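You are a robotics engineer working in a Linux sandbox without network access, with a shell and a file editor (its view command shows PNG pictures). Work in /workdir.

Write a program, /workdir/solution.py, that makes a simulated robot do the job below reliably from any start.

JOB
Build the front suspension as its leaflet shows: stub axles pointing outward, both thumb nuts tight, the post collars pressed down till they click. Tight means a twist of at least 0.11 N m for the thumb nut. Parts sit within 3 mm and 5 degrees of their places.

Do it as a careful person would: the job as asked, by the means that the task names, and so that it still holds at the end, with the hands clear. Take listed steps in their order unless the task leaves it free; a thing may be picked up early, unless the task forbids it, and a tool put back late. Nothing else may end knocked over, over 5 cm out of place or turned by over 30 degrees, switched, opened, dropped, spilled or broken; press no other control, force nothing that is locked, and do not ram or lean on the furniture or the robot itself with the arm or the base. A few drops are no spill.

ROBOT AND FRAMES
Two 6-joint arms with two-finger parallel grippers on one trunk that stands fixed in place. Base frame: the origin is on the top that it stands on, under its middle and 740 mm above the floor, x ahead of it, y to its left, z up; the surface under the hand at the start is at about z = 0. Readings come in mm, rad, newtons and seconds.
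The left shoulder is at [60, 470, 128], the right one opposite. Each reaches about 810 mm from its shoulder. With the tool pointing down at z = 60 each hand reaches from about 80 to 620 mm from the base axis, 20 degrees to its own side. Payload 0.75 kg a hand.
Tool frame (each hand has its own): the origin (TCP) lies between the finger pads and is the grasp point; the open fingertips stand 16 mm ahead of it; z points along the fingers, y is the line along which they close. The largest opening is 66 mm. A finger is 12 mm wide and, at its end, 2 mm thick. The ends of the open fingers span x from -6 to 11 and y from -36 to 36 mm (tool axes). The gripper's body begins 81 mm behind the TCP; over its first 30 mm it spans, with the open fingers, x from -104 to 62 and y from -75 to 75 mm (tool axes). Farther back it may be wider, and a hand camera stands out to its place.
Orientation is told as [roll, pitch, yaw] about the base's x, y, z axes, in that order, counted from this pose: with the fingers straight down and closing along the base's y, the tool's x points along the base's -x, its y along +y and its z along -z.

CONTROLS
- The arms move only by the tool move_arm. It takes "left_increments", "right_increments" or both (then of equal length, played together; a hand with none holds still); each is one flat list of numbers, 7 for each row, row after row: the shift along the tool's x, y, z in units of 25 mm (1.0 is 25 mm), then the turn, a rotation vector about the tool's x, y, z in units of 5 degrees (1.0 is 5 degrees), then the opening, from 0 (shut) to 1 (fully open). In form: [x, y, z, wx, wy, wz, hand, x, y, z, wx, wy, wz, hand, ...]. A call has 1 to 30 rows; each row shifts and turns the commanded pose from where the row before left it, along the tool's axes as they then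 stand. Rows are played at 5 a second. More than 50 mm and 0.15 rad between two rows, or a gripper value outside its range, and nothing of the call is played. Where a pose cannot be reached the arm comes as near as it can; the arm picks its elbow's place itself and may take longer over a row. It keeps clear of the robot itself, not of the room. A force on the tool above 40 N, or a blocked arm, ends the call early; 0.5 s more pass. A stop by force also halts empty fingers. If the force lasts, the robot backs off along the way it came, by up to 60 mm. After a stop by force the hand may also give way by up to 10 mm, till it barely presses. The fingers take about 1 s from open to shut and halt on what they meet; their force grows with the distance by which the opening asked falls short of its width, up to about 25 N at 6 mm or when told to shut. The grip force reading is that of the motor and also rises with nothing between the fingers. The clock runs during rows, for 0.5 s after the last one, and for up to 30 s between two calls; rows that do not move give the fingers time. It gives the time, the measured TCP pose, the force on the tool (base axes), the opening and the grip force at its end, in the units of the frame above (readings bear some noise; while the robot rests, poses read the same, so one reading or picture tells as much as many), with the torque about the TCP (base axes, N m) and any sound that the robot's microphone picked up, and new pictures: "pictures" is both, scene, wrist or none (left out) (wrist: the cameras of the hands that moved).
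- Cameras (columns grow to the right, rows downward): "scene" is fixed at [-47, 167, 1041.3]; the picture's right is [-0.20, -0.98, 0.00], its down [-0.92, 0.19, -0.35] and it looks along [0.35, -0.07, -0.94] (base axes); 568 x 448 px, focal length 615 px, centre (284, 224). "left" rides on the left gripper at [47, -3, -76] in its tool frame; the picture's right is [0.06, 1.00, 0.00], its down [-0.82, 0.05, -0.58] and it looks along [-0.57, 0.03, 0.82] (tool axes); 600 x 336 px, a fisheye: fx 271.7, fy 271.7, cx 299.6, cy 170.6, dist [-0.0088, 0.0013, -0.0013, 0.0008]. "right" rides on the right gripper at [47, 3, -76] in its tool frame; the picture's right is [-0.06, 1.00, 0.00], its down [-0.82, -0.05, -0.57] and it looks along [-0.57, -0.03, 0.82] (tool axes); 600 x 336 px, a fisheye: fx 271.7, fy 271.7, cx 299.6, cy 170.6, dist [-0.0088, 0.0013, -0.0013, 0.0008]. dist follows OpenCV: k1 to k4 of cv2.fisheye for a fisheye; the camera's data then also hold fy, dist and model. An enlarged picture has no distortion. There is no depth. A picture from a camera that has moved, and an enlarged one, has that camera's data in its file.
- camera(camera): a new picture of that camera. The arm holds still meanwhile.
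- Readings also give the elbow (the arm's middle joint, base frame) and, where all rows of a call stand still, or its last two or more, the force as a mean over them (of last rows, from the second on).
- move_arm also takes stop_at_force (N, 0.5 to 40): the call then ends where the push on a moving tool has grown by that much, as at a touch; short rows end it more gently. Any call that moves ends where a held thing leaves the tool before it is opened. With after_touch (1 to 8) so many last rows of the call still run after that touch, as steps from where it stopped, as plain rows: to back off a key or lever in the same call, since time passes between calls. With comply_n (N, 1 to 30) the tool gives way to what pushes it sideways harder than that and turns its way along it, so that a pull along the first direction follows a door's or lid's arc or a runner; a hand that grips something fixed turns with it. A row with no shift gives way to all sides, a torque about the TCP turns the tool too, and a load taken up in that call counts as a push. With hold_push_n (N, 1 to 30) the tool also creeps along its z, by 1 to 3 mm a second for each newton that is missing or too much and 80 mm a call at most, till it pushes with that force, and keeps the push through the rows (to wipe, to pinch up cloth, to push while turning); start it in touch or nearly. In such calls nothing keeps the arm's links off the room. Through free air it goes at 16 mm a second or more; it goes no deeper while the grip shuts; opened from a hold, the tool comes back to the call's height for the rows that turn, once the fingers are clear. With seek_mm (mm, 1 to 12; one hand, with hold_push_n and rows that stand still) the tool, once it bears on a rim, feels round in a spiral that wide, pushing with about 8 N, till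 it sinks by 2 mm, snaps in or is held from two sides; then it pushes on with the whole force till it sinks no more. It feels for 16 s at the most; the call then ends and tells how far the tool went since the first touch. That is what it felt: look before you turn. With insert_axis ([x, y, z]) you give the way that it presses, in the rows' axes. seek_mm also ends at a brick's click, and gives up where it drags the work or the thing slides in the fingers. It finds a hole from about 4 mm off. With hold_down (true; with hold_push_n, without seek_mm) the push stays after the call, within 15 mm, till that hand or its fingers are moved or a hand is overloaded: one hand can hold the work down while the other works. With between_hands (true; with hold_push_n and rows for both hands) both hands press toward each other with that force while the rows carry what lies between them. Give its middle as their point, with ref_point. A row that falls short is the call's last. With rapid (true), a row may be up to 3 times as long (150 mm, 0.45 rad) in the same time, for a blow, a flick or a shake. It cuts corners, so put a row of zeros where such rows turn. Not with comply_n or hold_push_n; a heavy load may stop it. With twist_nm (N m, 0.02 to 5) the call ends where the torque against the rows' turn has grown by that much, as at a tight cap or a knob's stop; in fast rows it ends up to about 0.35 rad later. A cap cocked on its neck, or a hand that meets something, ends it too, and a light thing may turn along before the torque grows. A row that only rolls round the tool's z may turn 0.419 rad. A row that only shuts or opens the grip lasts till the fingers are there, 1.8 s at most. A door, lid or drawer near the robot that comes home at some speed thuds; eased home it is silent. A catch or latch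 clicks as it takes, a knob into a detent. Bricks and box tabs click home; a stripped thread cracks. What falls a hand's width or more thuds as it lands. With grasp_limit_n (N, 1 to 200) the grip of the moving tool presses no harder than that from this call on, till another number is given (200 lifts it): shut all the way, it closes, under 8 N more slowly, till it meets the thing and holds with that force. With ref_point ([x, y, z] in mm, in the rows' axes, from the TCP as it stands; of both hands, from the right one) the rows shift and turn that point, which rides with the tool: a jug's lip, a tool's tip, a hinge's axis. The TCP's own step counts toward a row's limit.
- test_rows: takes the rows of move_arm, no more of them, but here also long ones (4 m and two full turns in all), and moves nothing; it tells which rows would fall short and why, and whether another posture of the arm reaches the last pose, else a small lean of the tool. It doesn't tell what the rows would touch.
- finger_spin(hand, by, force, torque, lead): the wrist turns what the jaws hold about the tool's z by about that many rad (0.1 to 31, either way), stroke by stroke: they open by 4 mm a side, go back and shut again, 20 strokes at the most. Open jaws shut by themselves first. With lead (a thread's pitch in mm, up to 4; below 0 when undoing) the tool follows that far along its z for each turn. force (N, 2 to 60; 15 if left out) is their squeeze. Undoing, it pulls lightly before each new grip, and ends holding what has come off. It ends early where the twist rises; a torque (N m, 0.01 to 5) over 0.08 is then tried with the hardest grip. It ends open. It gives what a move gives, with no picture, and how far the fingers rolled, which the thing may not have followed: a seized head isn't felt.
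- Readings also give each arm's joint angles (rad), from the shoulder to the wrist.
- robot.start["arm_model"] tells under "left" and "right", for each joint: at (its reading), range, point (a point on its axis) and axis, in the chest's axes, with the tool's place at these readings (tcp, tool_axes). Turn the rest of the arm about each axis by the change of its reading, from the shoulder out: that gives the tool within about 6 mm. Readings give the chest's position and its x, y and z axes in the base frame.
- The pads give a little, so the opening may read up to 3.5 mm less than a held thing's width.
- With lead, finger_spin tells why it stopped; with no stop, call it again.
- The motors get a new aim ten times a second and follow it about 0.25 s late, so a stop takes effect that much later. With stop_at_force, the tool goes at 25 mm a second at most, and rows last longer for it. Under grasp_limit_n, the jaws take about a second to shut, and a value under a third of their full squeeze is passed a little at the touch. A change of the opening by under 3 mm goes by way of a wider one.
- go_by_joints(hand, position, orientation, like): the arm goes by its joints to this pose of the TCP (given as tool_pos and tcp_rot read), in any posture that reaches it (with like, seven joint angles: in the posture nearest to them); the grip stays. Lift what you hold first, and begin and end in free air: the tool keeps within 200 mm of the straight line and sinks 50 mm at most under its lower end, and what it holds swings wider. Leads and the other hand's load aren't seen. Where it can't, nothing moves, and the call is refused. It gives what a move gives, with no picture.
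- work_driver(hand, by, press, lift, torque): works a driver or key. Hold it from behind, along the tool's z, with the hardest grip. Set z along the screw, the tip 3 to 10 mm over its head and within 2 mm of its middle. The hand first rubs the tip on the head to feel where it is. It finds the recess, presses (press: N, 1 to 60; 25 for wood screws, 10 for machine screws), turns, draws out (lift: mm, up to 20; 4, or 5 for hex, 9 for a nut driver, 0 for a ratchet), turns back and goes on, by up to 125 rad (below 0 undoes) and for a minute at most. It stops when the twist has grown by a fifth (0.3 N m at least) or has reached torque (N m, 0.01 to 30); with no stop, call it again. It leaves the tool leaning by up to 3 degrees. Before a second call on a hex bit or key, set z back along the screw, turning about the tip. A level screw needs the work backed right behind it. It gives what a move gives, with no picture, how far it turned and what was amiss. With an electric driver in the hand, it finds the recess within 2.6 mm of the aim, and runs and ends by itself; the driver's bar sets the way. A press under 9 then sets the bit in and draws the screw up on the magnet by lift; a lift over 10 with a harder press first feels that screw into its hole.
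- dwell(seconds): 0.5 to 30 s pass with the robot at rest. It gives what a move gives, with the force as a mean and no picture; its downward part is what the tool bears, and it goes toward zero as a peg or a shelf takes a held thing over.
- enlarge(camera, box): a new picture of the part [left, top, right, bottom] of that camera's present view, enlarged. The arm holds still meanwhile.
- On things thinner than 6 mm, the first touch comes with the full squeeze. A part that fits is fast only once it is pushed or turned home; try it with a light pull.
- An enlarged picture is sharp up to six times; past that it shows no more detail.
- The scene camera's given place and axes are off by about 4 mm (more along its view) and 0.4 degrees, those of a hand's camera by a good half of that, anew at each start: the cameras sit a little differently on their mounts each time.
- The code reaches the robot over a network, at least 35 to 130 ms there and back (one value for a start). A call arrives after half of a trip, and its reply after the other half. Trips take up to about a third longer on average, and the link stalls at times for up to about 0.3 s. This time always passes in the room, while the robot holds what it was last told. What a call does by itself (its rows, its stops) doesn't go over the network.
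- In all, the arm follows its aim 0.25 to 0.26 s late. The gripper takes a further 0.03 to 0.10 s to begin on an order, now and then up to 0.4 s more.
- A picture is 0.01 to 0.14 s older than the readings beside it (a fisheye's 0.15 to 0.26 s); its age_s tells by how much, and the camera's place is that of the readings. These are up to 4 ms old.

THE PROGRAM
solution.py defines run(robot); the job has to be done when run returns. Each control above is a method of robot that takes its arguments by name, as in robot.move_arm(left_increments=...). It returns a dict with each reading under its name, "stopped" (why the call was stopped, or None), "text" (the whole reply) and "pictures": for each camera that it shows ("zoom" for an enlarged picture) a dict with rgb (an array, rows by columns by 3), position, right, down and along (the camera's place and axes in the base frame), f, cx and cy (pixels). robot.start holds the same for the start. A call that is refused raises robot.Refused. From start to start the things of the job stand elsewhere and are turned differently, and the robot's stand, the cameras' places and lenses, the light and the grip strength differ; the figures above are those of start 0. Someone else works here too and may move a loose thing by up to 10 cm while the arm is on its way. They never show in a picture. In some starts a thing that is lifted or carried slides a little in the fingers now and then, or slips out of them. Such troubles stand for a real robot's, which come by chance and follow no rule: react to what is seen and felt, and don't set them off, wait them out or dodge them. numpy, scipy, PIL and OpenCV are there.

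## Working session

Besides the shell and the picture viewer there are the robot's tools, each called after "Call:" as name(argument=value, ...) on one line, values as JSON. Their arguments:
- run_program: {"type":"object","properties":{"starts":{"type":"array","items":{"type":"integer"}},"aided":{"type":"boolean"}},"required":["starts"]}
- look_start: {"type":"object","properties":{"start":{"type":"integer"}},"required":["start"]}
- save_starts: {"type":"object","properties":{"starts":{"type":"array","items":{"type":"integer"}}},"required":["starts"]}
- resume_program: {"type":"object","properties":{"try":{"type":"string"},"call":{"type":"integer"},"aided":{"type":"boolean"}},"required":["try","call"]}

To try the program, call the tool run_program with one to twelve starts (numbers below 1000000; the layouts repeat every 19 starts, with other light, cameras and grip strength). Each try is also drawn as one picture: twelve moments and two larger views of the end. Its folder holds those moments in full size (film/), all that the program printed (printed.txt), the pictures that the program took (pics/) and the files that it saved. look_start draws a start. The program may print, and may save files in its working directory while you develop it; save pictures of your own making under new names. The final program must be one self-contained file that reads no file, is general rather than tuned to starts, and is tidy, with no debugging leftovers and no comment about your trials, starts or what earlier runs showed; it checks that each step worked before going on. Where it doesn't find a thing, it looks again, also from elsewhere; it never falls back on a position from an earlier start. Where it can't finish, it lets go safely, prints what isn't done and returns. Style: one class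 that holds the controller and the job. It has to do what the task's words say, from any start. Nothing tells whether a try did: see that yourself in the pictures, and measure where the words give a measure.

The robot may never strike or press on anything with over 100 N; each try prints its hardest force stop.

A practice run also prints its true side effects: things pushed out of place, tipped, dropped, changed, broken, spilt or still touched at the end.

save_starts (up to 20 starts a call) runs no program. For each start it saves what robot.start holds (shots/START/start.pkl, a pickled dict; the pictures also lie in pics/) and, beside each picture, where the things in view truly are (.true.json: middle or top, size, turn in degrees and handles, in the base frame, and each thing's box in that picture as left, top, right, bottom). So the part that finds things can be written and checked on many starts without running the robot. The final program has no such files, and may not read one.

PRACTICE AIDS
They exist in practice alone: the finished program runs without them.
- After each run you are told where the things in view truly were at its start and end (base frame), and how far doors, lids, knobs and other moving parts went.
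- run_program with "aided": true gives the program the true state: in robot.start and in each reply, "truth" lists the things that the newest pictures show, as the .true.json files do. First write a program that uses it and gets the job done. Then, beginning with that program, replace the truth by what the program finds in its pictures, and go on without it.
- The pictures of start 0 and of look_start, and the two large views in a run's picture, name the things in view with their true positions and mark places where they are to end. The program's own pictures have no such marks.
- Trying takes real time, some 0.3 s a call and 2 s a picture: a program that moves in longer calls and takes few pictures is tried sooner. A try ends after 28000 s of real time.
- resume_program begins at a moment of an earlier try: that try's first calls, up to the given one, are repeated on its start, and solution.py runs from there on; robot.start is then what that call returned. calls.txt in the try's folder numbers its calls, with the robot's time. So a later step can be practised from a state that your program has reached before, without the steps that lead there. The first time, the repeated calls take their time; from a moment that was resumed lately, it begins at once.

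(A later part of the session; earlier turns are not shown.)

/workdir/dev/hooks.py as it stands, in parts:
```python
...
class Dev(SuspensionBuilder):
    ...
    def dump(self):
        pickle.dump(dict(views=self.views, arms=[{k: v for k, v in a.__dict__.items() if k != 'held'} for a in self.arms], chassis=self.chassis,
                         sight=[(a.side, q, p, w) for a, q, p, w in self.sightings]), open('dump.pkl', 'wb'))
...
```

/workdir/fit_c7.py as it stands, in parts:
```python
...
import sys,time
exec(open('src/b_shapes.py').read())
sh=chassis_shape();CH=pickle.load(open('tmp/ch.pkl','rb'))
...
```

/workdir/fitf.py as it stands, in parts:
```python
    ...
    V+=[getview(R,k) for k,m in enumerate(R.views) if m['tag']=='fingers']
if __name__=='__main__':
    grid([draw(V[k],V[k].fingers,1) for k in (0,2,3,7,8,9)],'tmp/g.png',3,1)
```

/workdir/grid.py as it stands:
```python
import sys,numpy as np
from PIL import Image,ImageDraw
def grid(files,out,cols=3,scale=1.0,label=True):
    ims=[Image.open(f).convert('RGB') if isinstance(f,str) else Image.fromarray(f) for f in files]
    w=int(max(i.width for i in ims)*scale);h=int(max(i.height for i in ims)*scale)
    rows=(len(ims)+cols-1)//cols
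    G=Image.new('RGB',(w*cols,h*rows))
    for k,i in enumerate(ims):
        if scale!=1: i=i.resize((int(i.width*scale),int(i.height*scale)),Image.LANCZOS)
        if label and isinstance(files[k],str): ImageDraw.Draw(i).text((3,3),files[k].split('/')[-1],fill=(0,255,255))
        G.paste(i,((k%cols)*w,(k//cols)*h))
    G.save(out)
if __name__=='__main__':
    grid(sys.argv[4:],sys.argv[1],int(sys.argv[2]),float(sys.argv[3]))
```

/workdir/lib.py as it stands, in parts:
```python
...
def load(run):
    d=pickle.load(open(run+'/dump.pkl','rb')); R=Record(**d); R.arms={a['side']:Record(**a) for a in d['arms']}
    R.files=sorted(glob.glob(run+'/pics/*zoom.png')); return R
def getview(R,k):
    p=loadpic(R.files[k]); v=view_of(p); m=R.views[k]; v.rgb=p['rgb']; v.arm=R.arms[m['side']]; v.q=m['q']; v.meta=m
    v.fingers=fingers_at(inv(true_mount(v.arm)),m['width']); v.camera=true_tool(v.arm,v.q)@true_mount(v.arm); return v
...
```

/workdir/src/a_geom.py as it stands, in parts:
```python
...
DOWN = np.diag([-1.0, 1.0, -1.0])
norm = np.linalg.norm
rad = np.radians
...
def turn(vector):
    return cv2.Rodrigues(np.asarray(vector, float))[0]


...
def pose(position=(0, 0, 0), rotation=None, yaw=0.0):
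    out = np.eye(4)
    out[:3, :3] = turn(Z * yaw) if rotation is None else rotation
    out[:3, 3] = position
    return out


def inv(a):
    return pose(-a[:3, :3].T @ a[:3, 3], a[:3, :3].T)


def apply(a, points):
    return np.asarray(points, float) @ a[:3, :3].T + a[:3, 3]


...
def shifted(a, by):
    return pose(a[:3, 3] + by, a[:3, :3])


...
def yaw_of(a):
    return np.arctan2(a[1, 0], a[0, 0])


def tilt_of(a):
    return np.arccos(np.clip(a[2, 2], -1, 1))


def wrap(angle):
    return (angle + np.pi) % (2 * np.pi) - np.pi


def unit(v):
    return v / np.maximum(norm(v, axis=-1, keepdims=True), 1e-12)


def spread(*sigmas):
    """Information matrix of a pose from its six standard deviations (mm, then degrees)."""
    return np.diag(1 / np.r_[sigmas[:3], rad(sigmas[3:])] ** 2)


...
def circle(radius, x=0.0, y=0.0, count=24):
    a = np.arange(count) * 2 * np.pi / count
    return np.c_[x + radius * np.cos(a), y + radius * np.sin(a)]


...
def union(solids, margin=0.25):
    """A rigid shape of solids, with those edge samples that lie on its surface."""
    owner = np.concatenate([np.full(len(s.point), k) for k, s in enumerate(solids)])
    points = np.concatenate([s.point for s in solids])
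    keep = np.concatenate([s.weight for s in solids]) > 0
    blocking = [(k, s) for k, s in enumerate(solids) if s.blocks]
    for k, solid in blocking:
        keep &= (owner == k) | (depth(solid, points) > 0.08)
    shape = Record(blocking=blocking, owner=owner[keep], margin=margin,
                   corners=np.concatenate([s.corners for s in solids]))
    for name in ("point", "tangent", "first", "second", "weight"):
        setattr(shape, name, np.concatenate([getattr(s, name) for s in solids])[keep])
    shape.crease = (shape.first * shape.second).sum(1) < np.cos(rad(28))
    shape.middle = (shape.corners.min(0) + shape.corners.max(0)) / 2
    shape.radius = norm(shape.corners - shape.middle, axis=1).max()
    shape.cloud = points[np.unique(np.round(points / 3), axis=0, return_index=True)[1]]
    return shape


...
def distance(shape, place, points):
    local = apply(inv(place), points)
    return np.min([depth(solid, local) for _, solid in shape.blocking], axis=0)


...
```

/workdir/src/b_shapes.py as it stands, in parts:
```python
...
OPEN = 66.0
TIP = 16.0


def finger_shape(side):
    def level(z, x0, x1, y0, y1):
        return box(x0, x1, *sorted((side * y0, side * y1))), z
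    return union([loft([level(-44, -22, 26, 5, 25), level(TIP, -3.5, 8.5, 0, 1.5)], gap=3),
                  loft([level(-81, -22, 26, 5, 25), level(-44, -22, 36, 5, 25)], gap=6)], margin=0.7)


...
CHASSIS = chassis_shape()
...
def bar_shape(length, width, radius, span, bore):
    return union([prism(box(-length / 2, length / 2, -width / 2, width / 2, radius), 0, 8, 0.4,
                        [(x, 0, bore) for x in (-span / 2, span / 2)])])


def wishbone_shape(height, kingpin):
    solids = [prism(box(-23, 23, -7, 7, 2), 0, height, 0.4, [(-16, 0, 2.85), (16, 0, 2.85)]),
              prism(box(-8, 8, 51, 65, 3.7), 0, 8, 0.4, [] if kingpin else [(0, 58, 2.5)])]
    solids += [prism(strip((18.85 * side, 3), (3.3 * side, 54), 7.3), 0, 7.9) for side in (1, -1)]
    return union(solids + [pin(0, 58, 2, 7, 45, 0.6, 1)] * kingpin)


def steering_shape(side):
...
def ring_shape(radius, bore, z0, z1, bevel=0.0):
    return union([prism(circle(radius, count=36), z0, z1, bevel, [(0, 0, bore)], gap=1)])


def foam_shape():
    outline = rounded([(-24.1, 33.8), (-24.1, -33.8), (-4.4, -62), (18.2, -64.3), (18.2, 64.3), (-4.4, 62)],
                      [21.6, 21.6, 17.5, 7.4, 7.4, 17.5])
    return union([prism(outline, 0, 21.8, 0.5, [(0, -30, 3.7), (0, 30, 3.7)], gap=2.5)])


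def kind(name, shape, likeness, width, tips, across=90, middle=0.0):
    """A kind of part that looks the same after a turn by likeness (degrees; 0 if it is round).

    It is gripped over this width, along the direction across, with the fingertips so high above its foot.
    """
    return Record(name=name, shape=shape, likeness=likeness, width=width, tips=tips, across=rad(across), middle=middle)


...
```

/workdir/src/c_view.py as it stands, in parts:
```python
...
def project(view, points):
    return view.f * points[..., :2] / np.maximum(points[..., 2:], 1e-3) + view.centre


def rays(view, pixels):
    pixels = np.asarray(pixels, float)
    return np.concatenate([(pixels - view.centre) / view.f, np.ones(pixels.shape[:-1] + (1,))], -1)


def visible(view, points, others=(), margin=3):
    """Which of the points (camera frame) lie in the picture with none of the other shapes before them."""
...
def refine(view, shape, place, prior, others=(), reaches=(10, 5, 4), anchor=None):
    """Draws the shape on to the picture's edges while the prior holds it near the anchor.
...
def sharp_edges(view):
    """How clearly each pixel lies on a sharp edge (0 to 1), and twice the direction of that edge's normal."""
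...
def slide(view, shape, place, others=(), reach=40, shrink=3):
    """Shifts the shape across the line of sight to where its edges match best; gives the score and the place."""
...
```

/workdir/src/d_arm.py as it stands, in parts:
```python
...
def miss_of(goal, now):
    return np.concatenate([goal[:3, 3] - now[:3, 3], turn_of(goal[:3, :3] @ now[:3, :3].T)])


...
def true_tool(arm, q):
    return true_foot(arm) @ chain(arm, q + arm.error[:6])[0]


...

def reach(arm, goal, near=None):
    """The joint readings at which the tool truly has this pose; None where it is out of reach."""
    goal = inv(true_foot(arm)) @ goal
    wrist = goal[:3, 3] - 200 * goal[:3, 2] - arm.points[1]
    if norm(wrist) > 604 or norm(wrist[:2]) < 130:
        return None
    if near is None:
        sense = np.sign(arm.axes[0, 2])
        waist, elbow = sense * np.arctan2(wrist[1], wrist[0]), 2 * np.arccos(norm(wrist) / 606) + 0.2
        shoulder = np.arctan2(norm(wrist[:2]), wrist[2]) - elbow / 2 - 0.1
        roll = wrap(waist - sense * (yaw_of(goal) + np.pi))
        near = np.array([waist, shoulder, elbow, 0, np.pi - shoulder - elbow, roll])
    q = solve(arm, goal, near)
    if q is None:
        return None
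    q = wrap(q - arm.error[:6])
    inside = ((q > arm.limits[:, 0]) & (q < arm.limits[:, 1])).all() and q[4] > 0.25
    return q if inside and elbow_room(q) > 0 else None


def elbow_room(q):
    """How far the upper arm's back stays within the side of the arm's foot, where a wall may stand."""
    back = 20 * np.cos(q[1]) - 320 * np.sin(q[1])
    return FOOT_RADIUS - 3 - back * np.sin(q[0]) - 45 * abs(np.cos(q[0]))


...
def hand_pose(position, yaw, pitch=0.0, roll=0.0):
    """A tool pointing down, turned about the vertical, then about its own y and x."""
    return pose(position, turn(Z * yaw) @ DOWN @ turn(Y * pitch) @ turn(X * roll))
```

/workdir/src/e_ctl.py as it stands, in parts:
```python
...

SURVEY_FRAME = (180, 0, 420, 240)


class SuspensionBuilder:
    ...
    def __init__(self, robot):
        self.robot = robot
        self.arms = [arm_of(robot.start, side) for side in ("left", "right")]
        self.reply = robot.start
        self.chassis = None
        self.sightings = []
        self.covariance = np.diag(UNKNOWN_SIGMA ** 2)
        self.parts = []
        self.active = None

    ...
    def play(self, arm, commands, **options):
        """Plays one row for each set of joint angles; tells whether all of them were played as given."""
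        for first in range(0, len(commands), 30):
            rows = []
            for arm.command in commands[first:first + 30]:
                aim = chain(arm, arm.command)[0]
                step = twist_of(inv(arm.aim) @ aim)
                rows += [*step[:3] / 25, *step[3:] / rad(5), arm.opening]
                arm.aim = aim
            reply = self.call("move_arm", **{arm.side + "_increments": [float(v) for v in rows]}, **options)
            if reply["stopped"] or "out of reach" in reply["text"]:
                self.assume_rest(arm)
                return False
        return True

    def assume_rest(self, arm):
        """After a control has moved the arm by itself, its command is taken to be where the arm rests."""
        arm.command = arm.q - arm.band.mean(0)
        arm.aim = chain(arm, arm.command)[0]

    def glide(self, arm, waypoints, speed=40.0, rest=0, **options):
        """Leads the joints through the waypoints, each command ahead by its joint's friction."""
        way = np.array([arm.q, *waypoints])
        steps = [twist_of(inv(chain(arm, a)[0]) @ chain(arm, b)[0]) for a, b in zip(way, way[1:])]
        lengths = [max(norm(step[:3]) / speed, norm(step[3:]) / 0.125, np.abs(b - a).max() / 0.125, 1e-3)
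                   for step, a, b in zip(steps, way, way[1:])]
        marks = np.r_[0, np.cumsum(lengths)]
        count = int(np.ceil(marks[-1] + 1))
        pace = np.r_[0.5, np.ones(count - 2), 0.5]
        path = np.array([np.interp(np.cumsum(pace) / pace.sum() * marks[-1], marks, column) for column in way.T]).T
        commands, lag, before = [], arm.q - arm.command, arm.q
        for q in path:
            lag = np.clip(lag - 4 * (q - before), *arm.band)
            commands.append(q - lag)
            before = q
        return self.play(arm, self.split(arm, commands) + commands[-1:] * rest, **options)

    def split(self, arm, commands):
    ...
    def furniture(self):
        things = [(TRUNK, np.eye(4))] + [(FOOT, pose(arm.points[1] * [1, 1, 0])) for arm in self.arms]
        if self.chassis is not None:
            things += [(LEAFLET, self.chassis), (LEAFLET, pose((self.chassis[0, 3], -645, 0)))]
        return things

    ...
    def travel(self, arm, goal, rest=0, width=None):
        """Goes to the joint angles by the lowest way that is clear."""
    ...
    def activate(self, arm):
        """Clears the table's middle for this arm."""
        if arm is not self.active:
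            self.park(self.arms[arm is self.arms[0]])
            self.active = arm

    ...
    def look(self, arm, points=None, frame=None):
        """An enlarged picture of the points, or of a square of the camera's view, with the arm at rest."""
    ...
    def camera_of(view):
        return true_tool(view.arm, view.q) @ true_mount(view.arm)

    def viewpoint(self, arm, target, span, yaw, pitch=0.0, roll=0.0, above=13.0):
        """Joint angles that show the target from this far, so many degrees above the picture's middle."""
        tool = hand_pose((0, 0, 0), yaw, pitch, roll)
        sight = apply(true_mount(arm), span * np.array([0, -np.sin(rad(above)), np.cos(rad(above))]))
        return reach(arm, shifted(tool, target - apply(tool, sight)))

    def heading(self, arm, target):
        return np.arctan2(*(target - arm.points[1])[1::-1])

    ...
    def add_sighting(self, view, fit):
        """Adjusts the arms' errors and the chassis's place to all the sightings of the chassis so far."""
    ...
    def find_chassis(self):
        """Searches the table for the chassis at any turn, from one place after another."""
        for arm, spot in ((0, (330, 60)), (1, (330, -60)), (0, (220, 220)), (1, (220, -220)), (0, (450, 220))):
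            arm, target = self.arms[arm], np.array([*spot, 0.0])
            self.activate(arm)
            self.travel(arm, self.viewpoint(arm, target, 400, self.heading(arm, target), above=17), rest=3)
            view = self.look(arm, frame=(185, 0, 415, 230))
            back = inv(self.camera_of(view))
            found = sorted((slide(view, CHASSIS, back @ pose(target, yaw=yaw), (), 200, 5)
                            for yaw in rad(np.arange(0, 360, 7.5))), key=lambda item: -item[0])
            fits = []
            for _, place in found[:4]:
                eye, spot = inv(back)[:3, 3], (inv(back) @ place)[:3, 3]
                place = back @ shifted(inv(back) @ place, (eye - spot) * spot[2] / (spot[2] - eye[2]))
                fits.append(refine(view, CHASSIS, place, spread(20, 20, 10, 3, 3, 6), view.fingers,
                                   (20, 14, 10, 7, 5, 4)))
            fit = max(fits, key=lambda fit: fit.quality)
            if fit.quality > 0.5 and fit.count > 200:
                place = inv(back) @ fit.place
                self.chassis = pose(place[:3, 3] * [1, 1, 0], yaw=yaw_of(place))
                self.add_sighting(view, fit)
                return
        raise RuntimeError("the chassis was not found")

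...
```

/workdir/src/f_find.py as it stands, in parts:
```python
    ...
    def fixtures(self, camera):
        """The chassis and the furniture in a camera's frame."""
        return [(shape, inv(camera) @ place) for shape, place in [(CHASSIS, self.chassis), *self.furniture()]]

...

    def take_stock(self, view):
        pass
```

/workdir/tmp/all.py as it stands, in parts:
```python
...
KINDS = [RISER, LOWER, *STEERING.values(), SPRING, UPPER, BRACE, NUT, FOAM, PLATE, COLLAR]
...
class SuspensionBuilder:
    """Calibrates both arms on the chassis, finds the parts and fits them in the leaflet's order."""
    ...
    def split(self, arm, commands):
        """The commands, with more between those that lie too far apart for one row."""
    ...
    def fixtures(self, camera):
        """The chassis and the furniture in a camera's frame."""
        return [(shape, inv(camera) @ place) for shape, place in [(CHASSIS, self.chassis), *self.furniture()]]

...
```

View /workdir/tmp/g.png

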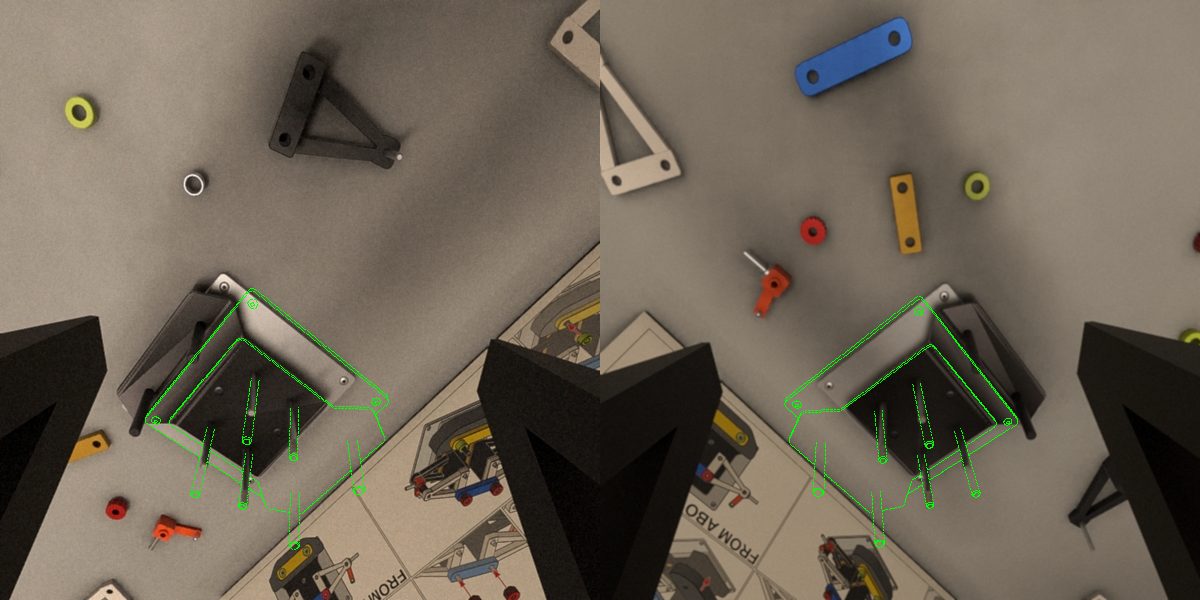

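```bash
cd /workdir; cat >> src/c_view.py <<'EOF'
def grounded(camera, place, height=0.0):
    """The place (camera frame) moved along the line of sight till it is at this height."""
    eye, spot = camera[:3, 3], apply(camera, place[:3, 3])
    return shifted(place, place[:3, 3] * (height - spot[2]) / (spot[2] - eye[2]))


def hunt(view, camera, shape, guesses, prior, reach, tries=2):
    """The best fit of a shape that stands near one of the guesses (base frame); reach is in mm."""
    back = inv(camera)
    scale = view.f / apply(back, guesses[0][:3, 3])[2]
    shrink = int(np.clip(np.round(scale * shape.radius / 25), 2, 8))
    found = sorted((slide(view, shape, back @ guess, view.fingers, int(reach * scale), shrink) for guess in guesses),
                   key=lambda item: -item[0])
    reaches = [size for size in (24, 16, 10, 7) if size < 3.3 * shrink] + [5, 4]
    return max((refine(view, shape, grounded(camera, place, guesses[0][2, 3]), prior, view.fingers, reaches)
                for _, place in found[:tries]), key=lambda fit: fit.quality)


def patches(view, camera, others):
    """The groups of sharp edges on the free table, each as its points (base frame)."""
    step = 3
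    grid = np.stack(np.meshgrid(*(np.arange(1, size, step) for size in view.size)), -1)
    lines = rays(view, grid.reshape(-1, 2))
    points = lines * ((4 - camera[2, 3]) / np.minimum(lines @ camera[2, :3], -0.1))[:, None]
    free = cv2.erode(visible(view, points, others, 0).reshape(grid.shape[:2]).astype(np.uint8), np.ones((3, 3)))
    sharp = (cv2.dilate(sharp_edges(view)[0], np.ones((step, step)))[1::step, 1::step] > 0.55) * free
    labels = cv2.connectedComponents(cv2.dilate(sharp, np.ones((3, 3))))[1] * sharp
    counts = np.bincount(labels.ravel())
    return [apply(camera, points[labels.ravel() == k]) for k in range(1, len(counts)) if counts[k] > 10]


def tint_of(view, shape, place):
    """Logarithms of the red and blue to green, and of the brightness, of a shape's top against the table round it."""
    def colour(points):
        pixels = project(view, apply(place, points)).astype(np.float32)[None]
        return np.log(np.median(cv2.remap(view.smooth, pixels, None, cv2.INTER_LINEAR,
                                          borderMode=cv2.BORDER_REPLICATE)[0], 0) + 8)
    red, green, blue = colour(shape.top) - colour(np.c_[circle(shape.radius + 9, *shape.middle[:2]), np.zeros(24)])
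    return np.array([red - green, blue - green, (red + green + blue) / 3])


EOF
python - <<'EOF'
p='/workdir/src/a_geom.py'; s=open(p).read()
s=s.replace('''    shape.cloud =''','''    rim = shape.crease & (shape.second[:, 2] > 0.99) | (shape.first[:, 2] > 0.99) & shape.crease
    shape.top = shape.point[rim] + np.cross(Z, shape.tangent[rim]) * np.where(shape.first[rim, 2:] > 0.99, -1.2, 1.2)
    shape.cloud =''')
open(p,'w').write(s)
EOF
cat > det.py <<'EOF'
from lib import *
import sys,time
def truth(s):
    T={}
    for c in ('scene','left','right'):
        for t in json.load(open(f'shots/{s%19}/pics/000_{c}.true.json'))['things']: T[tuple(t['centre'])]=t
    return list(T.values())
def builder(R):
    b=SuspensionBuilder.__new__(SuspensionBuilder); b.arms=[R.arms['left'],R.arms['right']]; b.chassis=R.chassis; b.parts=[]; return b
if __name__=='__main__':
  out=[]
  for run in sys.argv[2:]:
    R=load(run); T=truth(int(run.split('start')[1])); b=builder(R); t0=time.time()
    for k,m in enumerate(R.views):
        if m['tag']!='survey': continue
        v=getview(R,k); cam=v.camera
        for pts in patches(v,cam,v.fingers+b.fixtures(cam)):
            c,r=cv2.minEnclosingCircle(pts[:,:2].astype(np.float32)); c=np.array(c)
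            t=min(T,key=lambda t:norm(c-t['centre'][:2])); d=norm(c-t['centre'][:2]); name=t['name'] if d<22 else '?'
            res=[]
            for kd in KINDS:
                sh=kd.shape; size=cv2.minEnclosingCircle(sh.corners[:,:2].astype(np.float32))
                if not (0.6*size[1]<r<size[1]+0.6*sh.middle[2]*2+8): continue
                G=[pose((*c,0),yaw=y)@pose((-size[0][0],-size[0][1],0)) for y in rad(np.arange(0,kd.likeness or 1,7.5))]
                f=hunt(v,cam,sh,G,spread(20,20,1,.3,.3,20),6+0.5*sh.middle[2]*2+max(0,r-size[1]))
                vis=visible(v,apply(f.place,sh.cloud),v.fingers+b.fixtures(cam)).mean()
                res.append((kd.name,f.quality,vis,tint_of(v,sh,f.place),cam@f.place))
            out.append((run,k,name,c,r,len(pts),res))
    print(run,time.time()-t0,flush=True)
  pickle.dump(out,open(sys.argv[1],'wb'))
EOF
export OMP_NUM_THREADS=1 OPENBLAS_NUM_THREADS=1; python det.py tmp/d1.pkl runs/013_start2* & python det.py tmp/d2.pkl runs/013_start3{0,1,2,3,5,7}; wait
cat > det2.py <<'EOF'
from lib import *
O=pickle.load(open('tmp/d1.pkl','rb'))+pickle.load(open('tmp/d2.pkl','rb'))
for kd in KINDS:
    good=[r for o in O for r in o[6] if r[0]==kd.name==o[2] and r[2]>.95]; 
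    q=np.array([r[1] for r in good]); t=np.array([r[3] for r in good if r[1]>np.median(q)*.7])
    print(kd.name,len(good),'q',np.percentile(q,[0,5,25,50,95]),'tint lo',np.percentile(t,1,0),'med',np.median(t,0),'hi',np.percentile(t,99,0))
    bad=sorted([(round(r[1],2),o[2][:7],r[3].round(1).tolist()) for o in O for r in o[6] if r[0]==kd.name!=o[2] and r[2]>.95 and (abs(r[3]-np.median(t,0))<[.45,.45,.9]).all()],key=lambda a:-a[0])
    print('    ',bad[:5])
EOF
python det2.py
```

```text
runs/013_start20 76.36206197738647
runs/013_start30 88.1334981918335
runs/013_start31 71.09263396263123
runs/013_start22 83.1445882320404
runs/013_start32 67.37890863418579
runs/013_start23 79.20566534996033
runs/013_start33 62.301058769226074
runs/013_start26 71.29801082611084
runs/013_start35 70.4305808544159
runs/013_start27 84.44598412513733
runs/013_start37 66.91836261749268
riser block 83 q [0.69 0.71 0.75 0.81 0.88] tint lo [-0.07 -0.82 -0.47] med [ 0.21 -0.74 -0.17] hi [ 0.26 -0.27  0.25]
     [(0.33, 'left st', [0.6000000238418579, -0.4000000059604645, -0.4000000059604645]), (0.32, 'left st', [0.5, -0.30000001192092896, -0.4000000059604645]), (0.32, 'left st', [0.5, -0.5, -0.5]), (0.32, 'left st', [0.5, -0.4000000059604645, -0.5]), (0.31, 'bumper ', [0.10000000149011612, -1.2000000476837158, -0.10000000149011612])]
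lower wishbone 52 q [0.58 0.61 0.66 0.68 0.76] tint lo [-0.02 -0.   -1.11] med [ 0.01  0.01 -0.65] hi [ 0.03  0.05 -0.37]
     [(0.72, '?', [0.0, 0.0, -1.2000000476837158]), (0.69, '?', [0.0, 0.0, -1.2000000476837158]), (0.66, '?', [0.10000000149011612, -0.0, -1.100000023841858]), (0.57, 'upper w', [0.0, -0.0, 0.20000000298023224]), (0.56, 'upper w', [0.0, -0.0, 0.20000000298023224])]
left steering block 44 q [0.4  0.45 0.51 0.54 0.62] tint lo [ 0.37 -0.58 -0.61] med [ 0.75 -0.35 -0.35] hi [ 0.91 -0.1   0.02]
     [(0.46, 'right s', [0.800000011920929, -0.5, -0.5]), (0.44, 'right s', [0.699999988079071, -0.4000000059604645, -0.5]), (0.41, 'right s', [0.5, -0.30000001192092896, -0.30000001192092896]), (0.41, 'right s', [0.5, -0.10000000149011612, -0.10000000149011612]), (0.4, 'right s', [0.699999988079071, -0.30000001192092896, -0.4000000059604645])]
right steering block 41 q [0.44 0.47 0.51 0.53 0.6 ] tint lo [ 0.46 -0.49 -0.51] med [ 0.74 -0.31 -0.35] hi [ 0.88 -0.12 -0.07]
     [(0.43, 'left st', [0.6000000238418579, -0.20000000298023224, -0.4000000059604645]), (0.41, 'left st', [0.800000011920929, -0.4000000059604645, -0.4000000059604645]), (0.4, 'left st', [0.4000000059604645, -0.10000000149011612, -0.0]), (0.38, 'left st', [0.6000000238418579, -0.30000001192092896, -0.4000000059604645]), (0.38, 'left st', [0.699999988079071, -0.30000001192092896, -0.4000000059604645])]
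kingpin spring 62 q [0.31 0.36 0.42 0.5  0.7 ] tint lo [-0.06 -0.04 -0.34] med [ 0.01 -0.   -0.16] hi [0.04 0.06 0.14]
     [(0.82, '?', [-0.0, 0.0, 0.0]), (0.77, '?', [-0.0, 0.0, 0.0]), (0.76, '?', [-0.0, 0.0, -0.0]), (0.73, '?', [-0.0, 0.0, 0.10000000149011612]), (0.7, '?', [-0.0, 0.0, 0.10000000149011612])]
upper wishbone 66 q [0.54 0.61 0.68 0.72 0.82] tint lo [-0.09 -0.04  0.08] med [ 0.02 -0.01  0.29] hi [0.04 0.02 0.39]
     [(0.53, 'lower w', [0.0, 0.0, -0.6000000238418579]), (0.53, 'lower w', [0.0, -0.0, -0.4000000059604645]), (0.49, 'lower w', [-0.0, 0.0, -0.6000000238418579]), (0.47, 'lower w', [0.0, 0.0, -0.5]), (0.46, 'lower w', [0.0, 0.0, -0.6000000238418579])]
cross brace 33 q [0.67 0.71 0.79 0.85 0.91] tint lo [-0.63  0.48 -0.65] med [-0.56  0.59 -0.38] hi [-0.47  0.61 -0.05]
     []
thumb nut 98 q [0.03 0.53 0.61 0.66 0.8 ] tint lo [ 0.63 -0.15 -0.91] med [ 1.08 -0.04 -0.48] hi [ 1.28  0.02 -0.11]
     [(0.6, '?', [1.100000023841858, -0.0, -0.5]), (0.4, '?', [0.800000011920929, -0.4000000059604645, -0.30000001192092896]), (0.32, 'left st', [0.699999988079071, -0.30000001192092896, -0.20000000298023224]), (0.31, 'left st', [0.800000011920929, -0.5, -0.30000001192092896])]
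foam bumper 18 q [0.23 0.51 0.67 0.72 0.82] tint lo [-0.03  0.01 -0.59] med [-0.01  0.03 -0.31] hi [ 0.01  0.04 -0.25]
     [(0.83, '?', [-0.0, 0.0, -0.30000001192092896]), (0.72, '?', [-0.0, 0.0, -0.30000001192092896]), (0.33, 'bumper ', [-0.0, -0.10000000149011612, -0.10000000149011612]), (0.3, '?', [-0.4000000059604645, -0.30000001192092896, -0.4000000059604645]), (0.3, '?', [-0.0, 0.10000000149011612, -0.20000000298023224])]
bumper plate 21 q [0.7  0.72 0.75 0.79 0.9 ] tint lo [ 0.02 -1.95 -0.43] med [ 0.12 -1.32 -0.21] hi [ 0.14 -0.77  0.04]
     []
post collar 62 q [0.56 0.64 0.72 0.76 0.84] tint lo [-0.09 -0.99 -0.12] med [-0.08 -0.86 -0.05] hi [-0.07 -0.52  0.1 ]
     [(0.83, '?', [-0.10000000149011612, -0.8999999761581421, -0.10000000149011612]), (0.83, '?', [-0.10000000149011612, -0.8999999761581421, -0.0]), (0.83, '?', [-0.10000000149011612, -1.0, -0.10000000149011612]), (0.83, '?', [-0.10000000149011612, -1.0, -0.10000000149011612]), (0.82, '?', [-0.10000000149011612, -0.8999999761581421, -0.10000000149011612])]
```

```bash
cd /workdir; cat > det3.py <<'EOF'
from lib import *
from grid import grid
O=pickle.load(open('tmp/d1.pkl','rb'))+pickle.load(open('tmp/d2.pkl','rb'))
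ims=[];Rs={}
def add(o,r):
    R=Rs.setdefault(o[0],None) or load(o[0]); Rs[o[0]]=R; v=getview(R,o[1]); c=np.clip(project(v,apply(inv(v.camera),r[4][:3,3])).astype(int),35,565)
    im=cv2.resize(v.rgb[c[1]-35:c[1]+35,c[0]-35:c[0]+35],None,fx=2.2,fy=2.2); cv2.putText(im,'%s %.2f %s'%(o[0][-2:],r[1],r[0][:4]),(2,12),0,.42,(0,255,0)); cv2.putText(im,'%.0f %.0f'%tuple(r[4][:2,3]),(2,148),0,.42,(0,255,0)); ims.append(im)
L=sorted([(o,r) for o in O for r in o[6] if r[0]=='kingpin spring'!=o[2] and r[2]>.95 and abs(r[3][:2]).max()<.2 and r[1]>.27],key=lambda a:-a[1][1]); print(len(L))
for o,r in L[:48]: add(o,r)
L=sorted([(o,r) for o in O for r in o[6] if r[0]==o[2] and r[2]>.95 and r[0] in('kingpin spring','thumb nut','foam bumper')],key=lambda a:a[1][1])
for o,r in L[:12]: add(o,r)
grid(ims,'tmp/g.png',12,1)
EOF
python det3.py
```

```text
14
```

View /workdir/tmp/g.png

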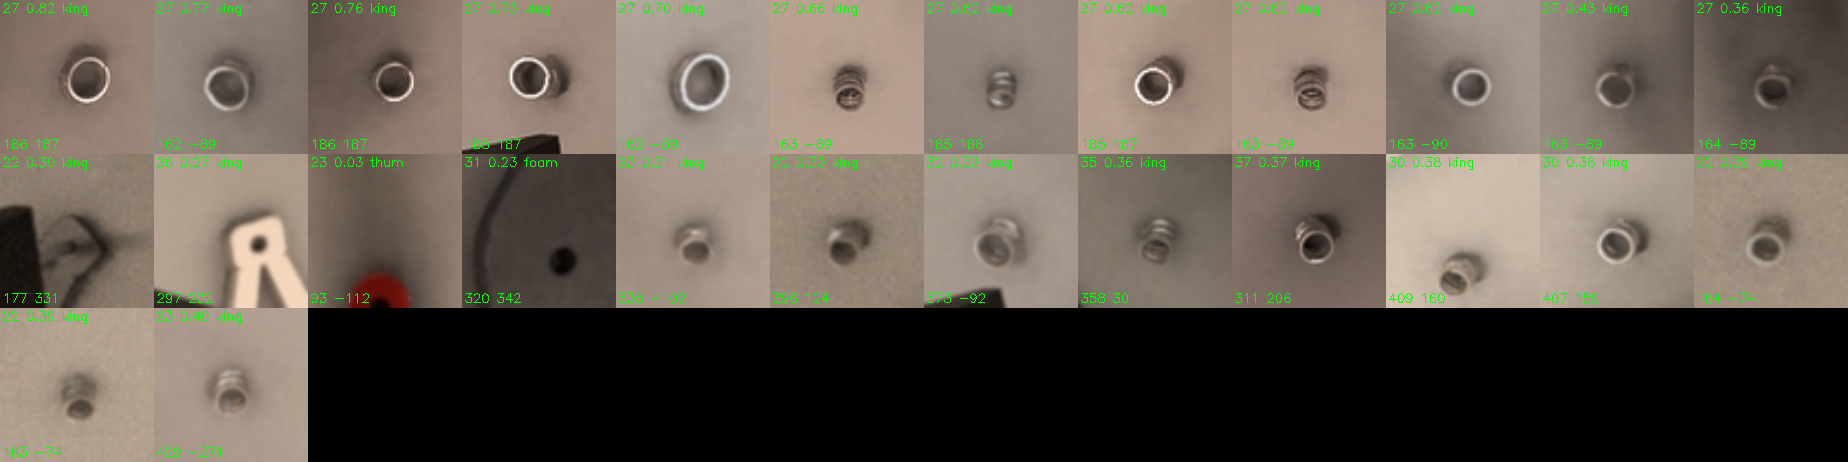

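```bash
cd /workdir; python - <<'EOF'
p='src/b_shapes.py'; s=open(p).read()
a=s.index('def kind(')
s=s[:a]+'''def kind(name, shape, likeness, grasps, tint=(0, 0), shade=(-9, 9), clarity=0.5):
    """A kind of part that looks the same after a turn by likeness (degrees; 0 if it is round).

    Each grasp gives the direction in which the fingers close, the width, and the fingertips' x and height.
    Tint and shade are its colour against the table; clarity is the least share of its edges that a picture shows.
    """
    middle, radius = cv2.minEnclosingCircle(shape.corners[:, :2].astype(np.float32))
    return Record(name=name, shape=shape, likeness=likeness, grasps=grasps, tint=np.array(tint), shade=shade,
                  clarity=clarity, middle=np.r_[middle, 0], radius=radius, height=shape.corners[:, 2].max())


RISER = kind("riser block", bar_shape(46, 14, 1.8, 32, 2.9), 180, [(90, 14, 0, 1.5), (0, 46, 0, 1.5)], (0.2, -0.7))
LOWER = kind("lower wishbone", wishbone_shape(35, True), 360, [(90, 14, 0, 21), (0, 46, 0, 21)], shade=(-9, -0.1),
             clarity=0.45)
STEERING = {side: kind(f"{name} steering block", steering_shape(side), 360, [(0, 14, 0, 6.5)], (0.75, -0.33),
                       clarity=0.38) for side, name in ((1, "left"), (-1, "right"))}
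SPRING = kind("kingpin spring", ring_shape(6, 4.3, 0, 11), 0, [(90, 12, 0, 2.5)], clarity=0.33)
UPPER = kind("upper wishbone", wishbone_shape(8, False), 360, [(90, 14, 0, 1.5), (0, 46, 0, 1.5)], shade=(-0.25, 9),
             clarity=0.45)
BRACE = kind("cross brace", bar_shape(66, 16, 5.3, 48, 2.9), 180, [(90, 16, 0, 1.5)], (-0.55, 0.6))
NUT = kind("thumb nut", ring_shape(8, 2.85, 1, 9.8), 0, [(90, 15, 0, 2.5)], (1.1, -0.05), clarity=0.3)
FOAM = kind("foam bumper", foam_shape(), 360, [(0, 42, -3, 12)], clarity=0.45)
PLATE = kind("bumper plate", bar_shape(84, 20, 7, 60, 3.75), 180, [(90, 20, 0, 1.5)], (0.12, -1.3))
COLLAR = kind("post collar", ring_shape(7.5, 3.75, 0, 10, 0.5), 0, [(90, 14, 0, 2)], (-0.08, -0.85))
KINDS = [RISER, LOWER, *STEERING.values(), SPRING, UPPER, BRACE, NUT, FOAM, PLATE, COLLAR]


def step_of(kind, position, yaw, entry, base=None):
    """A part's seat, on the chassis or on an earlier step's part, and how high above it the pins end."""
    return Record(kind=kind, seat=pose(position, yaw=rad(yaw)), entry=entry, base=base, part=None)


def leaflet_steps():
    sides = (1, -1)
    steps = [step_of(RISER, (0, 24 * side, 23), 0, 70) for side in sides]
    lowers = {side: step_of(LOWER, (0, 24 * side, 31), 90 - 90 * side, 62) for side in sides}
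    steps += lowers.values()
    steps += [step_of(STEERING[side], (0, 58, 8), 90 - 90 * side, 37, lowers[side]) for side in sides]
    steps += [step_of(SPRING, (0, 58, 22), 0, 23, lowers[side]) for side in sides]
    steps += [step_of(UPPER, (0, 0, 35), 0, 27, lowers[side]) for side in sides]
    steps += [step_of(BRACE, (16, 0, 74), 90, 19)] + [step_of(NUT, (16, 24 * side, 82), 0, 11) for side in sides]
    steps += [step_of(FOAM, (-62, 0, 23), 0, 55), step_of(PLATE, (-62, 0, 45), 90, 33)]
    return steps + [step_of(COLLAR, (-62, 30 * side, 53), 0, 25) for side in sides]


def turns_of(kind, gap):
    """The turns about the vertical that leave a part as it looks; for a round one, every gap degrees."""
    return [pose(yaw=yaw) for yaw in rad(np.arange(0, 360, kind.likeness or gap))]


def looks_like(kind, tint):
    strength = norm(tint[:2])
    coloured = strength > 0.22 and unit(tint[:2]) @ unit(kind.tint) > 0.92 if kind.tint.any() else strength < 0.22
    return coloured and kind.shade[0] < tint[2] < kind.shade[1]


'''
open(p,'w').write(s)

p='src/f_find.py'; s=open(p).read()
a=s.index('    def take_stock')
s=s[:a]+'''    def take_stock(self, view):
        """Strikes out the parts that are gone from their places in this picture and enters those that are new."""
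        camera = self.camera_of(view)
        others = view.fingers + self.fixtures(camera)
        spots = [cv2.minEnclosingCircle(points[:, :2].astype(np.float32)) for points in patches(view, camera, others)]

        def in_view(kind, place):
            return visible(view, apply(inv(camera) @ place, kind.shape.cloud), others).mean() > 0.95

        def covers(part, middle, radius):
            return norm(apply(part.place, part.kind.middle)[:2] - middle) + radius < part.kind.radius + \\
                0.6 * part.kind.height + 8

        for part in self.loose():
            if in_view(part.kind, part.place) and not any(covers(part, middle, 0) for middle, _ in spots):
                part.place = None
        for middle, radius in spots:
            if any(covers(part, middle, radius) for part in self.parts if part.place is not None):
                continue
            found = [(*self.recognise(view, kind, middle, radius), kind) for kind in KINDS
                     if 0.6 * kind.radius < radius < kind.radius + 0.6 * kind.height + 8]
            quality, place, kind = max(found, key=lambda item: item[0], default=(0, None, None))
            if quality and in_view(kind, place):
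                for part in [part for part in self.parts if part.kind is kind and part.place is None][:1]:
                    part.place = place

    def recognise(self, view, kind, middle, radius):
        """How well a part of this kind, at any turn, explains the edges in this circle on the table, and its place."""
        camera = self.camera_of(view)
        guesses = [pose((*middle, 0), yaw=yaw) @ pose(-kind.middle) for yaw in rad(np.arange(0, kind.likeness or 1, 7.5))]
        fit = hunt(view, camera, kind.shape, guesses, STANDING, 6 + kind.height / 2 + max(0, radius - kind.radius))
        good = fit.quality > kind.clarity and looks_like(kind, tint_of(view, kind.shape, fit.place))
        return fit.quality * good, upright(camera @ fit.place)

    def loose(self):
        """The parts that are known to lie on the table."""
        return [part for part in self.parts if part.place is not None and not part.fitted
                and all(part is not arm.held for arm in self.arms)]

'''
s=s.replace('''        """The chassis and the furniture in a camera's frame."""
        return [(shape, inv(camera) @ place) for shape, place in [(CHASSIS, self.chassis), *self.furniture()]]''','''        """The chassis with its parts and the furniture, in a camera's frame."""
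        built = [(part.kind.shape, part.place) for part in self.parts if part.fitted]
        return [(shape, inv(camera) @ place) for shape, place in [(CHASSIS, self.chassis), *built, *self.furniture()]]''')
open(p,'w').write(s)

p='src/a_geom.py'; s=open(p).read()
s=s.replace('''def wrap(angle):''','''def upright(a, height=0.0):
    return pose((a[0, 3], a[1, 3], height), yaw=yaw_of(a))


def wrap(angle):''')
open(p,'w').write(s)

p='src/e_ctl.py'; s=open(p).read()
s=s.replace("SURVEY_FRAME = (180, 0, 420, 240)\n","SURVEY_FRAME = (180, 0, 420, 240)\nSTANDING = spread(20, 20, 0.8, 0.3, 0.3, 20)\n")
s=s.replace("        self.parts = []\n","        self.steps = leaflet_steps()\n        self.parts = [Record(kind=step.kind, place=None, fitted=False) for step in self.steps]\n")
a=s.index("        for arm, spot in ((0, (330, 60))"); b=s.index("        raise RuntimeError(\"the chassis was not")
s=s[:a]+'''        for arm, spot in ((0, (340, 50)), (1, (340, -50)), (0, (420, 200)), (1, (420, -200)), (1, (200, 0))):
            arm, target = self.arms[arm], np.array([*spot, 0.0])
            self.activate(arm)
            self.travel(arm, self.viewpoint(arm, target, 400, self.heading(arm, target), above=17), rest=3)
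            view = self.look(arm, frame=(185, 0, 415, 230))
            guesses = [pose(target + [x, y, 0], yaw=yaw)
                       for x, y, yaw in product((0, -70, 70), (0, -70, 70), rad(np.arange(0, 360, 7.5)))]
            fit = hunt(view, self.camera_of(view), CHASSIS, guesses, spread(20, 20, 10, 3, 3, 6), 60, tries=8)
            if fit.quality > 0.5 and fit.count > 200:
                self.chassis = upright(self.camera_of(view) @ fit.place)
                self.add_sighting(view, fit)
                return
'''+s[b:]
s=s.replace('''        return self.play(arm, self.split(arm, commands) + commands[-1:] * rest, **options)
''','''        played = self.play(arm, self.split(arm, commands) + commands[-1:] * rest, **options)
        if played and rest and free:
            at_edge = np.abs(arm.band - lag) < 1e-9
            arm.band += np.clip(arm.q - path[-1], -0.01, 0.01) * (0.25 + 0.35 * at_edge) * at_edge.any(0)
            arm.band[1] = np.maximum(arm.band[1], arm.band[0] + 0.002)
        return played

    def guide(self, arm, goal, **options):
        """Leads the tool along a straight line to its true pose."""
        start, way, q = true_tool(arm, arm.q), [], arm.q
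        miss = miss_of(goal, start)
        for share in np.linspace(0, 1, int(norm(miss[:3]) / 12) + 2)[1:]:
            q = reach(arm, pose(start[:3, 3] + share * miss[:3], turn(share * miss[3:]) @ start[:3, :3]), q, strict=False)
            way.append(q)
        return self.glide(arm, way, **options)

    def steer(self, arm, goal, points, across, along, tries=5):
        """Corrects the tool's pose by the readings till these points of its frame are that near to their places."""
        for attempt in range(tries + 1):
            miss = apply(goal, points) - apply(true_tool(arm, arm.q), points)
            if norm(miss[:, :2], axis=1).max() < across and abs(miss[:, 2].mean()) < along:
                return True
            if attempt < tries:
                self.guide(arm, goal, speed=8, rest=2)
        return False
''')
s=s.replace("def glide(self, arm, waypoints, speed=40.0, rest=0, **options):","def glide(self, arm, waypoints, speed=40.0, rest=0, free=True, **options):")
s=s.replace('''each command ahead by its joint's friction."""''','''each command ahead by its joint's friction.

        Where the arm comes to rest in free air, it learns that friction.
        """''')
s=s.replace('''                self.assume_rest(arm)
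''','''                self.assume_rest(arm)
''').replace('''its command is taken to be where the arm rests."""
        arm.command = arm.q - arm.band.mean(0)''','''its command is the measured pose."""
        arm.command = arm.q.copy()''')
open(p,'w').write(s)

p='src/d_arm.py'; s=open(p).read()
s=s.replace("def reach(arm, goal, near=None):","def reach(arm, goal, near=None, strict=True):")
s=s.replace("    if norm(wrist) > 604 or norm(wrist[:2]) < 130:","    if strict and (norm(wrist) > 604 or norm(wrist[:2]) < 130):")
s=s.replace("    if q is None:\n        return None\n    q = wrap","    if q is None:\n        return None if strict else near\n    q = wrap")
s=s.replace("return q if inside and elbow_room(q) > 0 else None","return q if not strict or inside and elbow_room(q) > 0 else None")
open(p,'w').write(s)
EOF
cat > src/g_hold.py <<'EOF'
    # ------------------------------------------------------------ choosing how to hold a part

    def strain(self, arm, tool, rise, width, clutter):
        """How awkward it is to come down by the rise to this pose with the fingers that far apart."""
        low = reach(arm, tool)
        high = None if low is None else reach(arm, shifted(tool, Z * rise), low)
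        room = -9 if high is None else self.room(tool, width, clutter)
        if room < 0.8:
            return np.inf
        return max(0, 6 - room) / 2 + max(0, 0.8 - high[2]) * 4 + max(0, abs(low[5]) - 1.6) + tilt_of(tool @ pose(rotation=DOWN)) * 6

    def easiest(self, arm, hold, place, rise, clutter, slack):
        """The least strain, and the tool's pose, for holding a part so at any of its like turns at this place."""
        tools = [place @ spin @ hold.tool for spin in turns_of(hold.kind, 20)]
        return min(((self.strain(arm, tool, rise, hold.width + slack, clutter), tool) for tool in tools),
                   key=lambda item: item[0])

    def plan(self, part, step):
        """The first move of a part toward its seat: arm, hold, tool pose, and a stop on the table if it needs one."""
        kind, clutter = part.kind, self.clutter(skip=part)
        picks, fits = [], []
        for lean in LEANS:
            for arm, hold in product(self.arms, holds_of(kind, lean)):
                cost, tool = self.easiest(arm, hold, part.place, hold.clear, clutter, 11)
                pick = Record(arm=arm, hold=hold, tool=tool, cost=cost + hold.cost, stop=None)
                fit = Record(arm=arm, hold=hold, cost=np.inf)
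                if hold.cost == 0 and lean <= (0 if kind is NUT else 16):
                    fit.cost = self.easiest(arm, hold, self.seat_of(step), step.entry + 6, clutter, 3)[0]
                picks.append(pick)
                fits.append(fit)
            pick, fit = min(zip(picks, fits), key=lambda pair: pair[0].cost + 2 * pair[1].cost)
            best = min(fit.cost for fit in fits)
            if pick.cost + 2 * fit.cost < 2.5 + lean / 2:
                break
        if pick.cost + 2 * fit.cost < min(pick.cost for pick in picks) + 2 * best + 6:
            return pick
        return self.plan_stop(part, clutter, sorted(picks, key=lambda pick: pick.cost)[:4],
                              [fit for fit in fits if fit.cost < best + 0.5])

    def plan_stop(self, part, clutter, picks, fits):
        """Finds a free place on the table where one of these picks can leave a part for one of these fits."""
        kind, best = part.kind, None
        spots = [np.array([x, y, 0.0]) for x, y in product(range(130, 420, 20), range(-300, 301, 20))]
        spots = [spot for spot in spots if norm((clutter - spot)[:, :2], axis=1).min() > kind.radius + 16
                 and all(distance(shape, place, spot[None]) > kind.radius + 16 for shape, place in self.furniture())]
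        for pick, fit in product(picks, fits[:3]):
            def stretch(spot):
                return sum(max(abs(norm((spot - arm.points[1])[:2]) - 400), 60) ** 2 for arm in (pick.arm, fit.arm))
            for spot in sorted(spots, key=stretch)[:40:4] if pick.cost < np.inf else []:
                for yaw in rad(np.arange(0, kind.likeness or 1, 30)):
                    stop = pose(spot, yaw=yaw) @ pose(-kind.middle)
                    cost, tool = self.easiest(pick.arm, pick.hold, stop, pick.hold.clear, clutter, 8)
                    if cost < np.inf:
                        cost += pick.cost + self.easiest(fit.arm, fit.hold, stop, fit.hold.clear, clutter, 11)[0]
                    if cost < (best.total if best else np.inf):
                        best = Record(**{**vars(pick), "stop": tool @ inv(pick.hold.tool), "total": cost})
                if best and best.total < 2 * picks[0].cost + fit.cost + 1.5:
                    return best
        return best

    def seat_of(self, step):
        return (step.base.part.place if step.base else self.chassis) @ step.seat

EOF
python - <<'EOF'
p='/workdir/src/d_arm.py'; s=open(p).read()
s=s.rstrip('\n')+'''


def holds_of(kind, lean):
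    """The ways to hold a part with the tool leaning by so many degrees about the line along which it closes."""
    for rank, (across, width, x, tips) in enumerate(kind.grasps):
        for flip, pitch in product((0, 180)[:1 + (kind.likeness == 360)], rad(sorted({lean, -lean}))):
            tool = hand_pose((0, 0, 0), rad(across - 90 + flip), pitch)
            tool = shifted(tool, np.array([x, 0, tips + 6 * abs(np.sin(pitch))]) - apply(tool, TIPS))
            yield Record(kind=kind, tool=tool, width=width, cost=2 * rank, clear=min(kind.height, 36) - tips + 4)


'''
open(p,'w').write(s)
p='/workdir/src/b_shapes.py'; s=open(p).read()
s=s.replace("TIP = 16.0\n","TIPS = np.array([2.5, 0.0, 16.0])\n").replace("level(TIP, ","level(16, ")
open(p,'w').write(s)
p='/workdir/src/e_ctl.py'; s=open(p).read()
s=s.replace("SURVEY_FRAME = (180","LEANS = (0, 8, 16, 25, 35)\nSURVEY_FRAME = (180")
open(p,'w').write(s)
EOF
cat > det4.py <<'EOF'
from det import *
for run in sys.argv[1:]:
    R=load(run); T=truth(int(run.split('start')[1])); b=builder(R); t0=time.time(); b.steps=leaflet_steps(); b.parts=[Record(kind=s.kind,place=None,fitted=False) for s in b.steps]; n=0
    for k,m in enumerate(R.views):
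        if m['tag']!='survey' or all(p.place is not None for p in b.parts): continue
        b.take_stock(getview(R,k)); n+=1
    bad=[]
    for p in b.parts:
        if p.place is None: bad.append(('missing',p.kind.name)); continue
        c=apply(p.place,p.kind.middle)[:2]; t=min(T,key=lambda t:norm(c-t['centre'][:2]))
        if norm(c-t['centre'][:2])<25 and t['name']!=p.kind.name: bad.append(('wrong',p.kind.name,t['name']))
    t1=time.time(); pickle.dump([p.place for p in b.parts],open(run+'/places.pkl','wb')); out=[]
    for s in b.steps:
        c=[p for p in b.parts if p.kind is s.kind and not p.fitted]; seat=b.seat_of(s)
        p=min(c,key=lambda p:norm(p.place[:3,3]-seat[:3,3]) if p.place is not None else 1e9)
        if p.place is not None:
            m=b.plan(p,s); w=s.kind.name.split()[-2][:2]+s.kind.name.split()[-1][:2]+':'
            for it in range(3):
                if m is None: w+='NONE'; break
                w+='%s%.0f/%.0f'%(m.arm.side[0].upper(),np.degrees(tilt_of(m.tool@pose(rotation=DOWN))),m.cost)
                if m.stop is None: break
                p.place=m.stop; m=b.plan(p,s); w+='>'
            out.append(w)
        p.place=seat; p.fitted=True; s.part=p
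    print(run[-2:],n,'views %.0f s plan %.0f s'%(t1-t0,time.time()-t1),R.chassis[:2,3],bad,'\n   ',' '.join(out),flush=True)
EOF
export OMP_NUM_THREADS=1 OPENBLAS_NUM_THREADS=1; timeout 560 python det4.py runs/013_start2* > tmp/o1 2>&1 & timeout 560 python det4.py runs/013_start3{0,1,2,3,5,7} >tmp/o2 2>&1; wait; cat tmp/o1 tmp/o2
```

```text
Traceback (most recent call last):
  File "/workdir/det4.py", line 6, in <module>
    b.take_stock(getview(R,k)); n+=1
    ~~~~~~~~~~~~^^^^^^^^^^^^^^
  File "/workdir/tmp/all.py", line 1042, in take_stock
    for part in self.loose():
                ~~~~~~~~~~^^
  File "/workdir/tmp/all.py", line 1066, in loose
    and all(part is not arm.held for arm in self.arms)]
        ~~~^^^^^^^^^^^^^^^^^^^^^^^^^^^^^^^^^^^^^^^^^^^
  File "/workdir/tmp/all.py", line 1066, in <genexpr>
    and all(part is not arm.held for arm in self.arms)]
                        ^^^^^^^^
AttributeError: 'types.SimpleNamespace' object has no attribute 'held'
Traceback (most recent call last):
  File "/workdir/det4.py", line 6, in <module>
    b.take_stock(getview(R,k)); n+=1
    ~~~~~~~~~~~~^^^^^^^^^^^^^^
  File "/workdir/tmp/all.py", line 1042, in take_stock
    for part in self.loose():
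                ~~~~~~~~~~^^
  File "/workdir/tmp/all.py", line 1066, in loose
    and all(part is not arm.held for arm in self.arms)]
        ~~~^^^^^^^^^^^^^^^^^^^^^^^^^^^^^^^^^^^^^^^^^^^
  File "/workdir/tmp/all.py", line 1066, in <genexpr>
    and all(part is not arm.held for arm in self.arms)]
                        ^^^^^^^^
AttributeError: 'types.SimpleNamespace' object has no attribute 'held'
```

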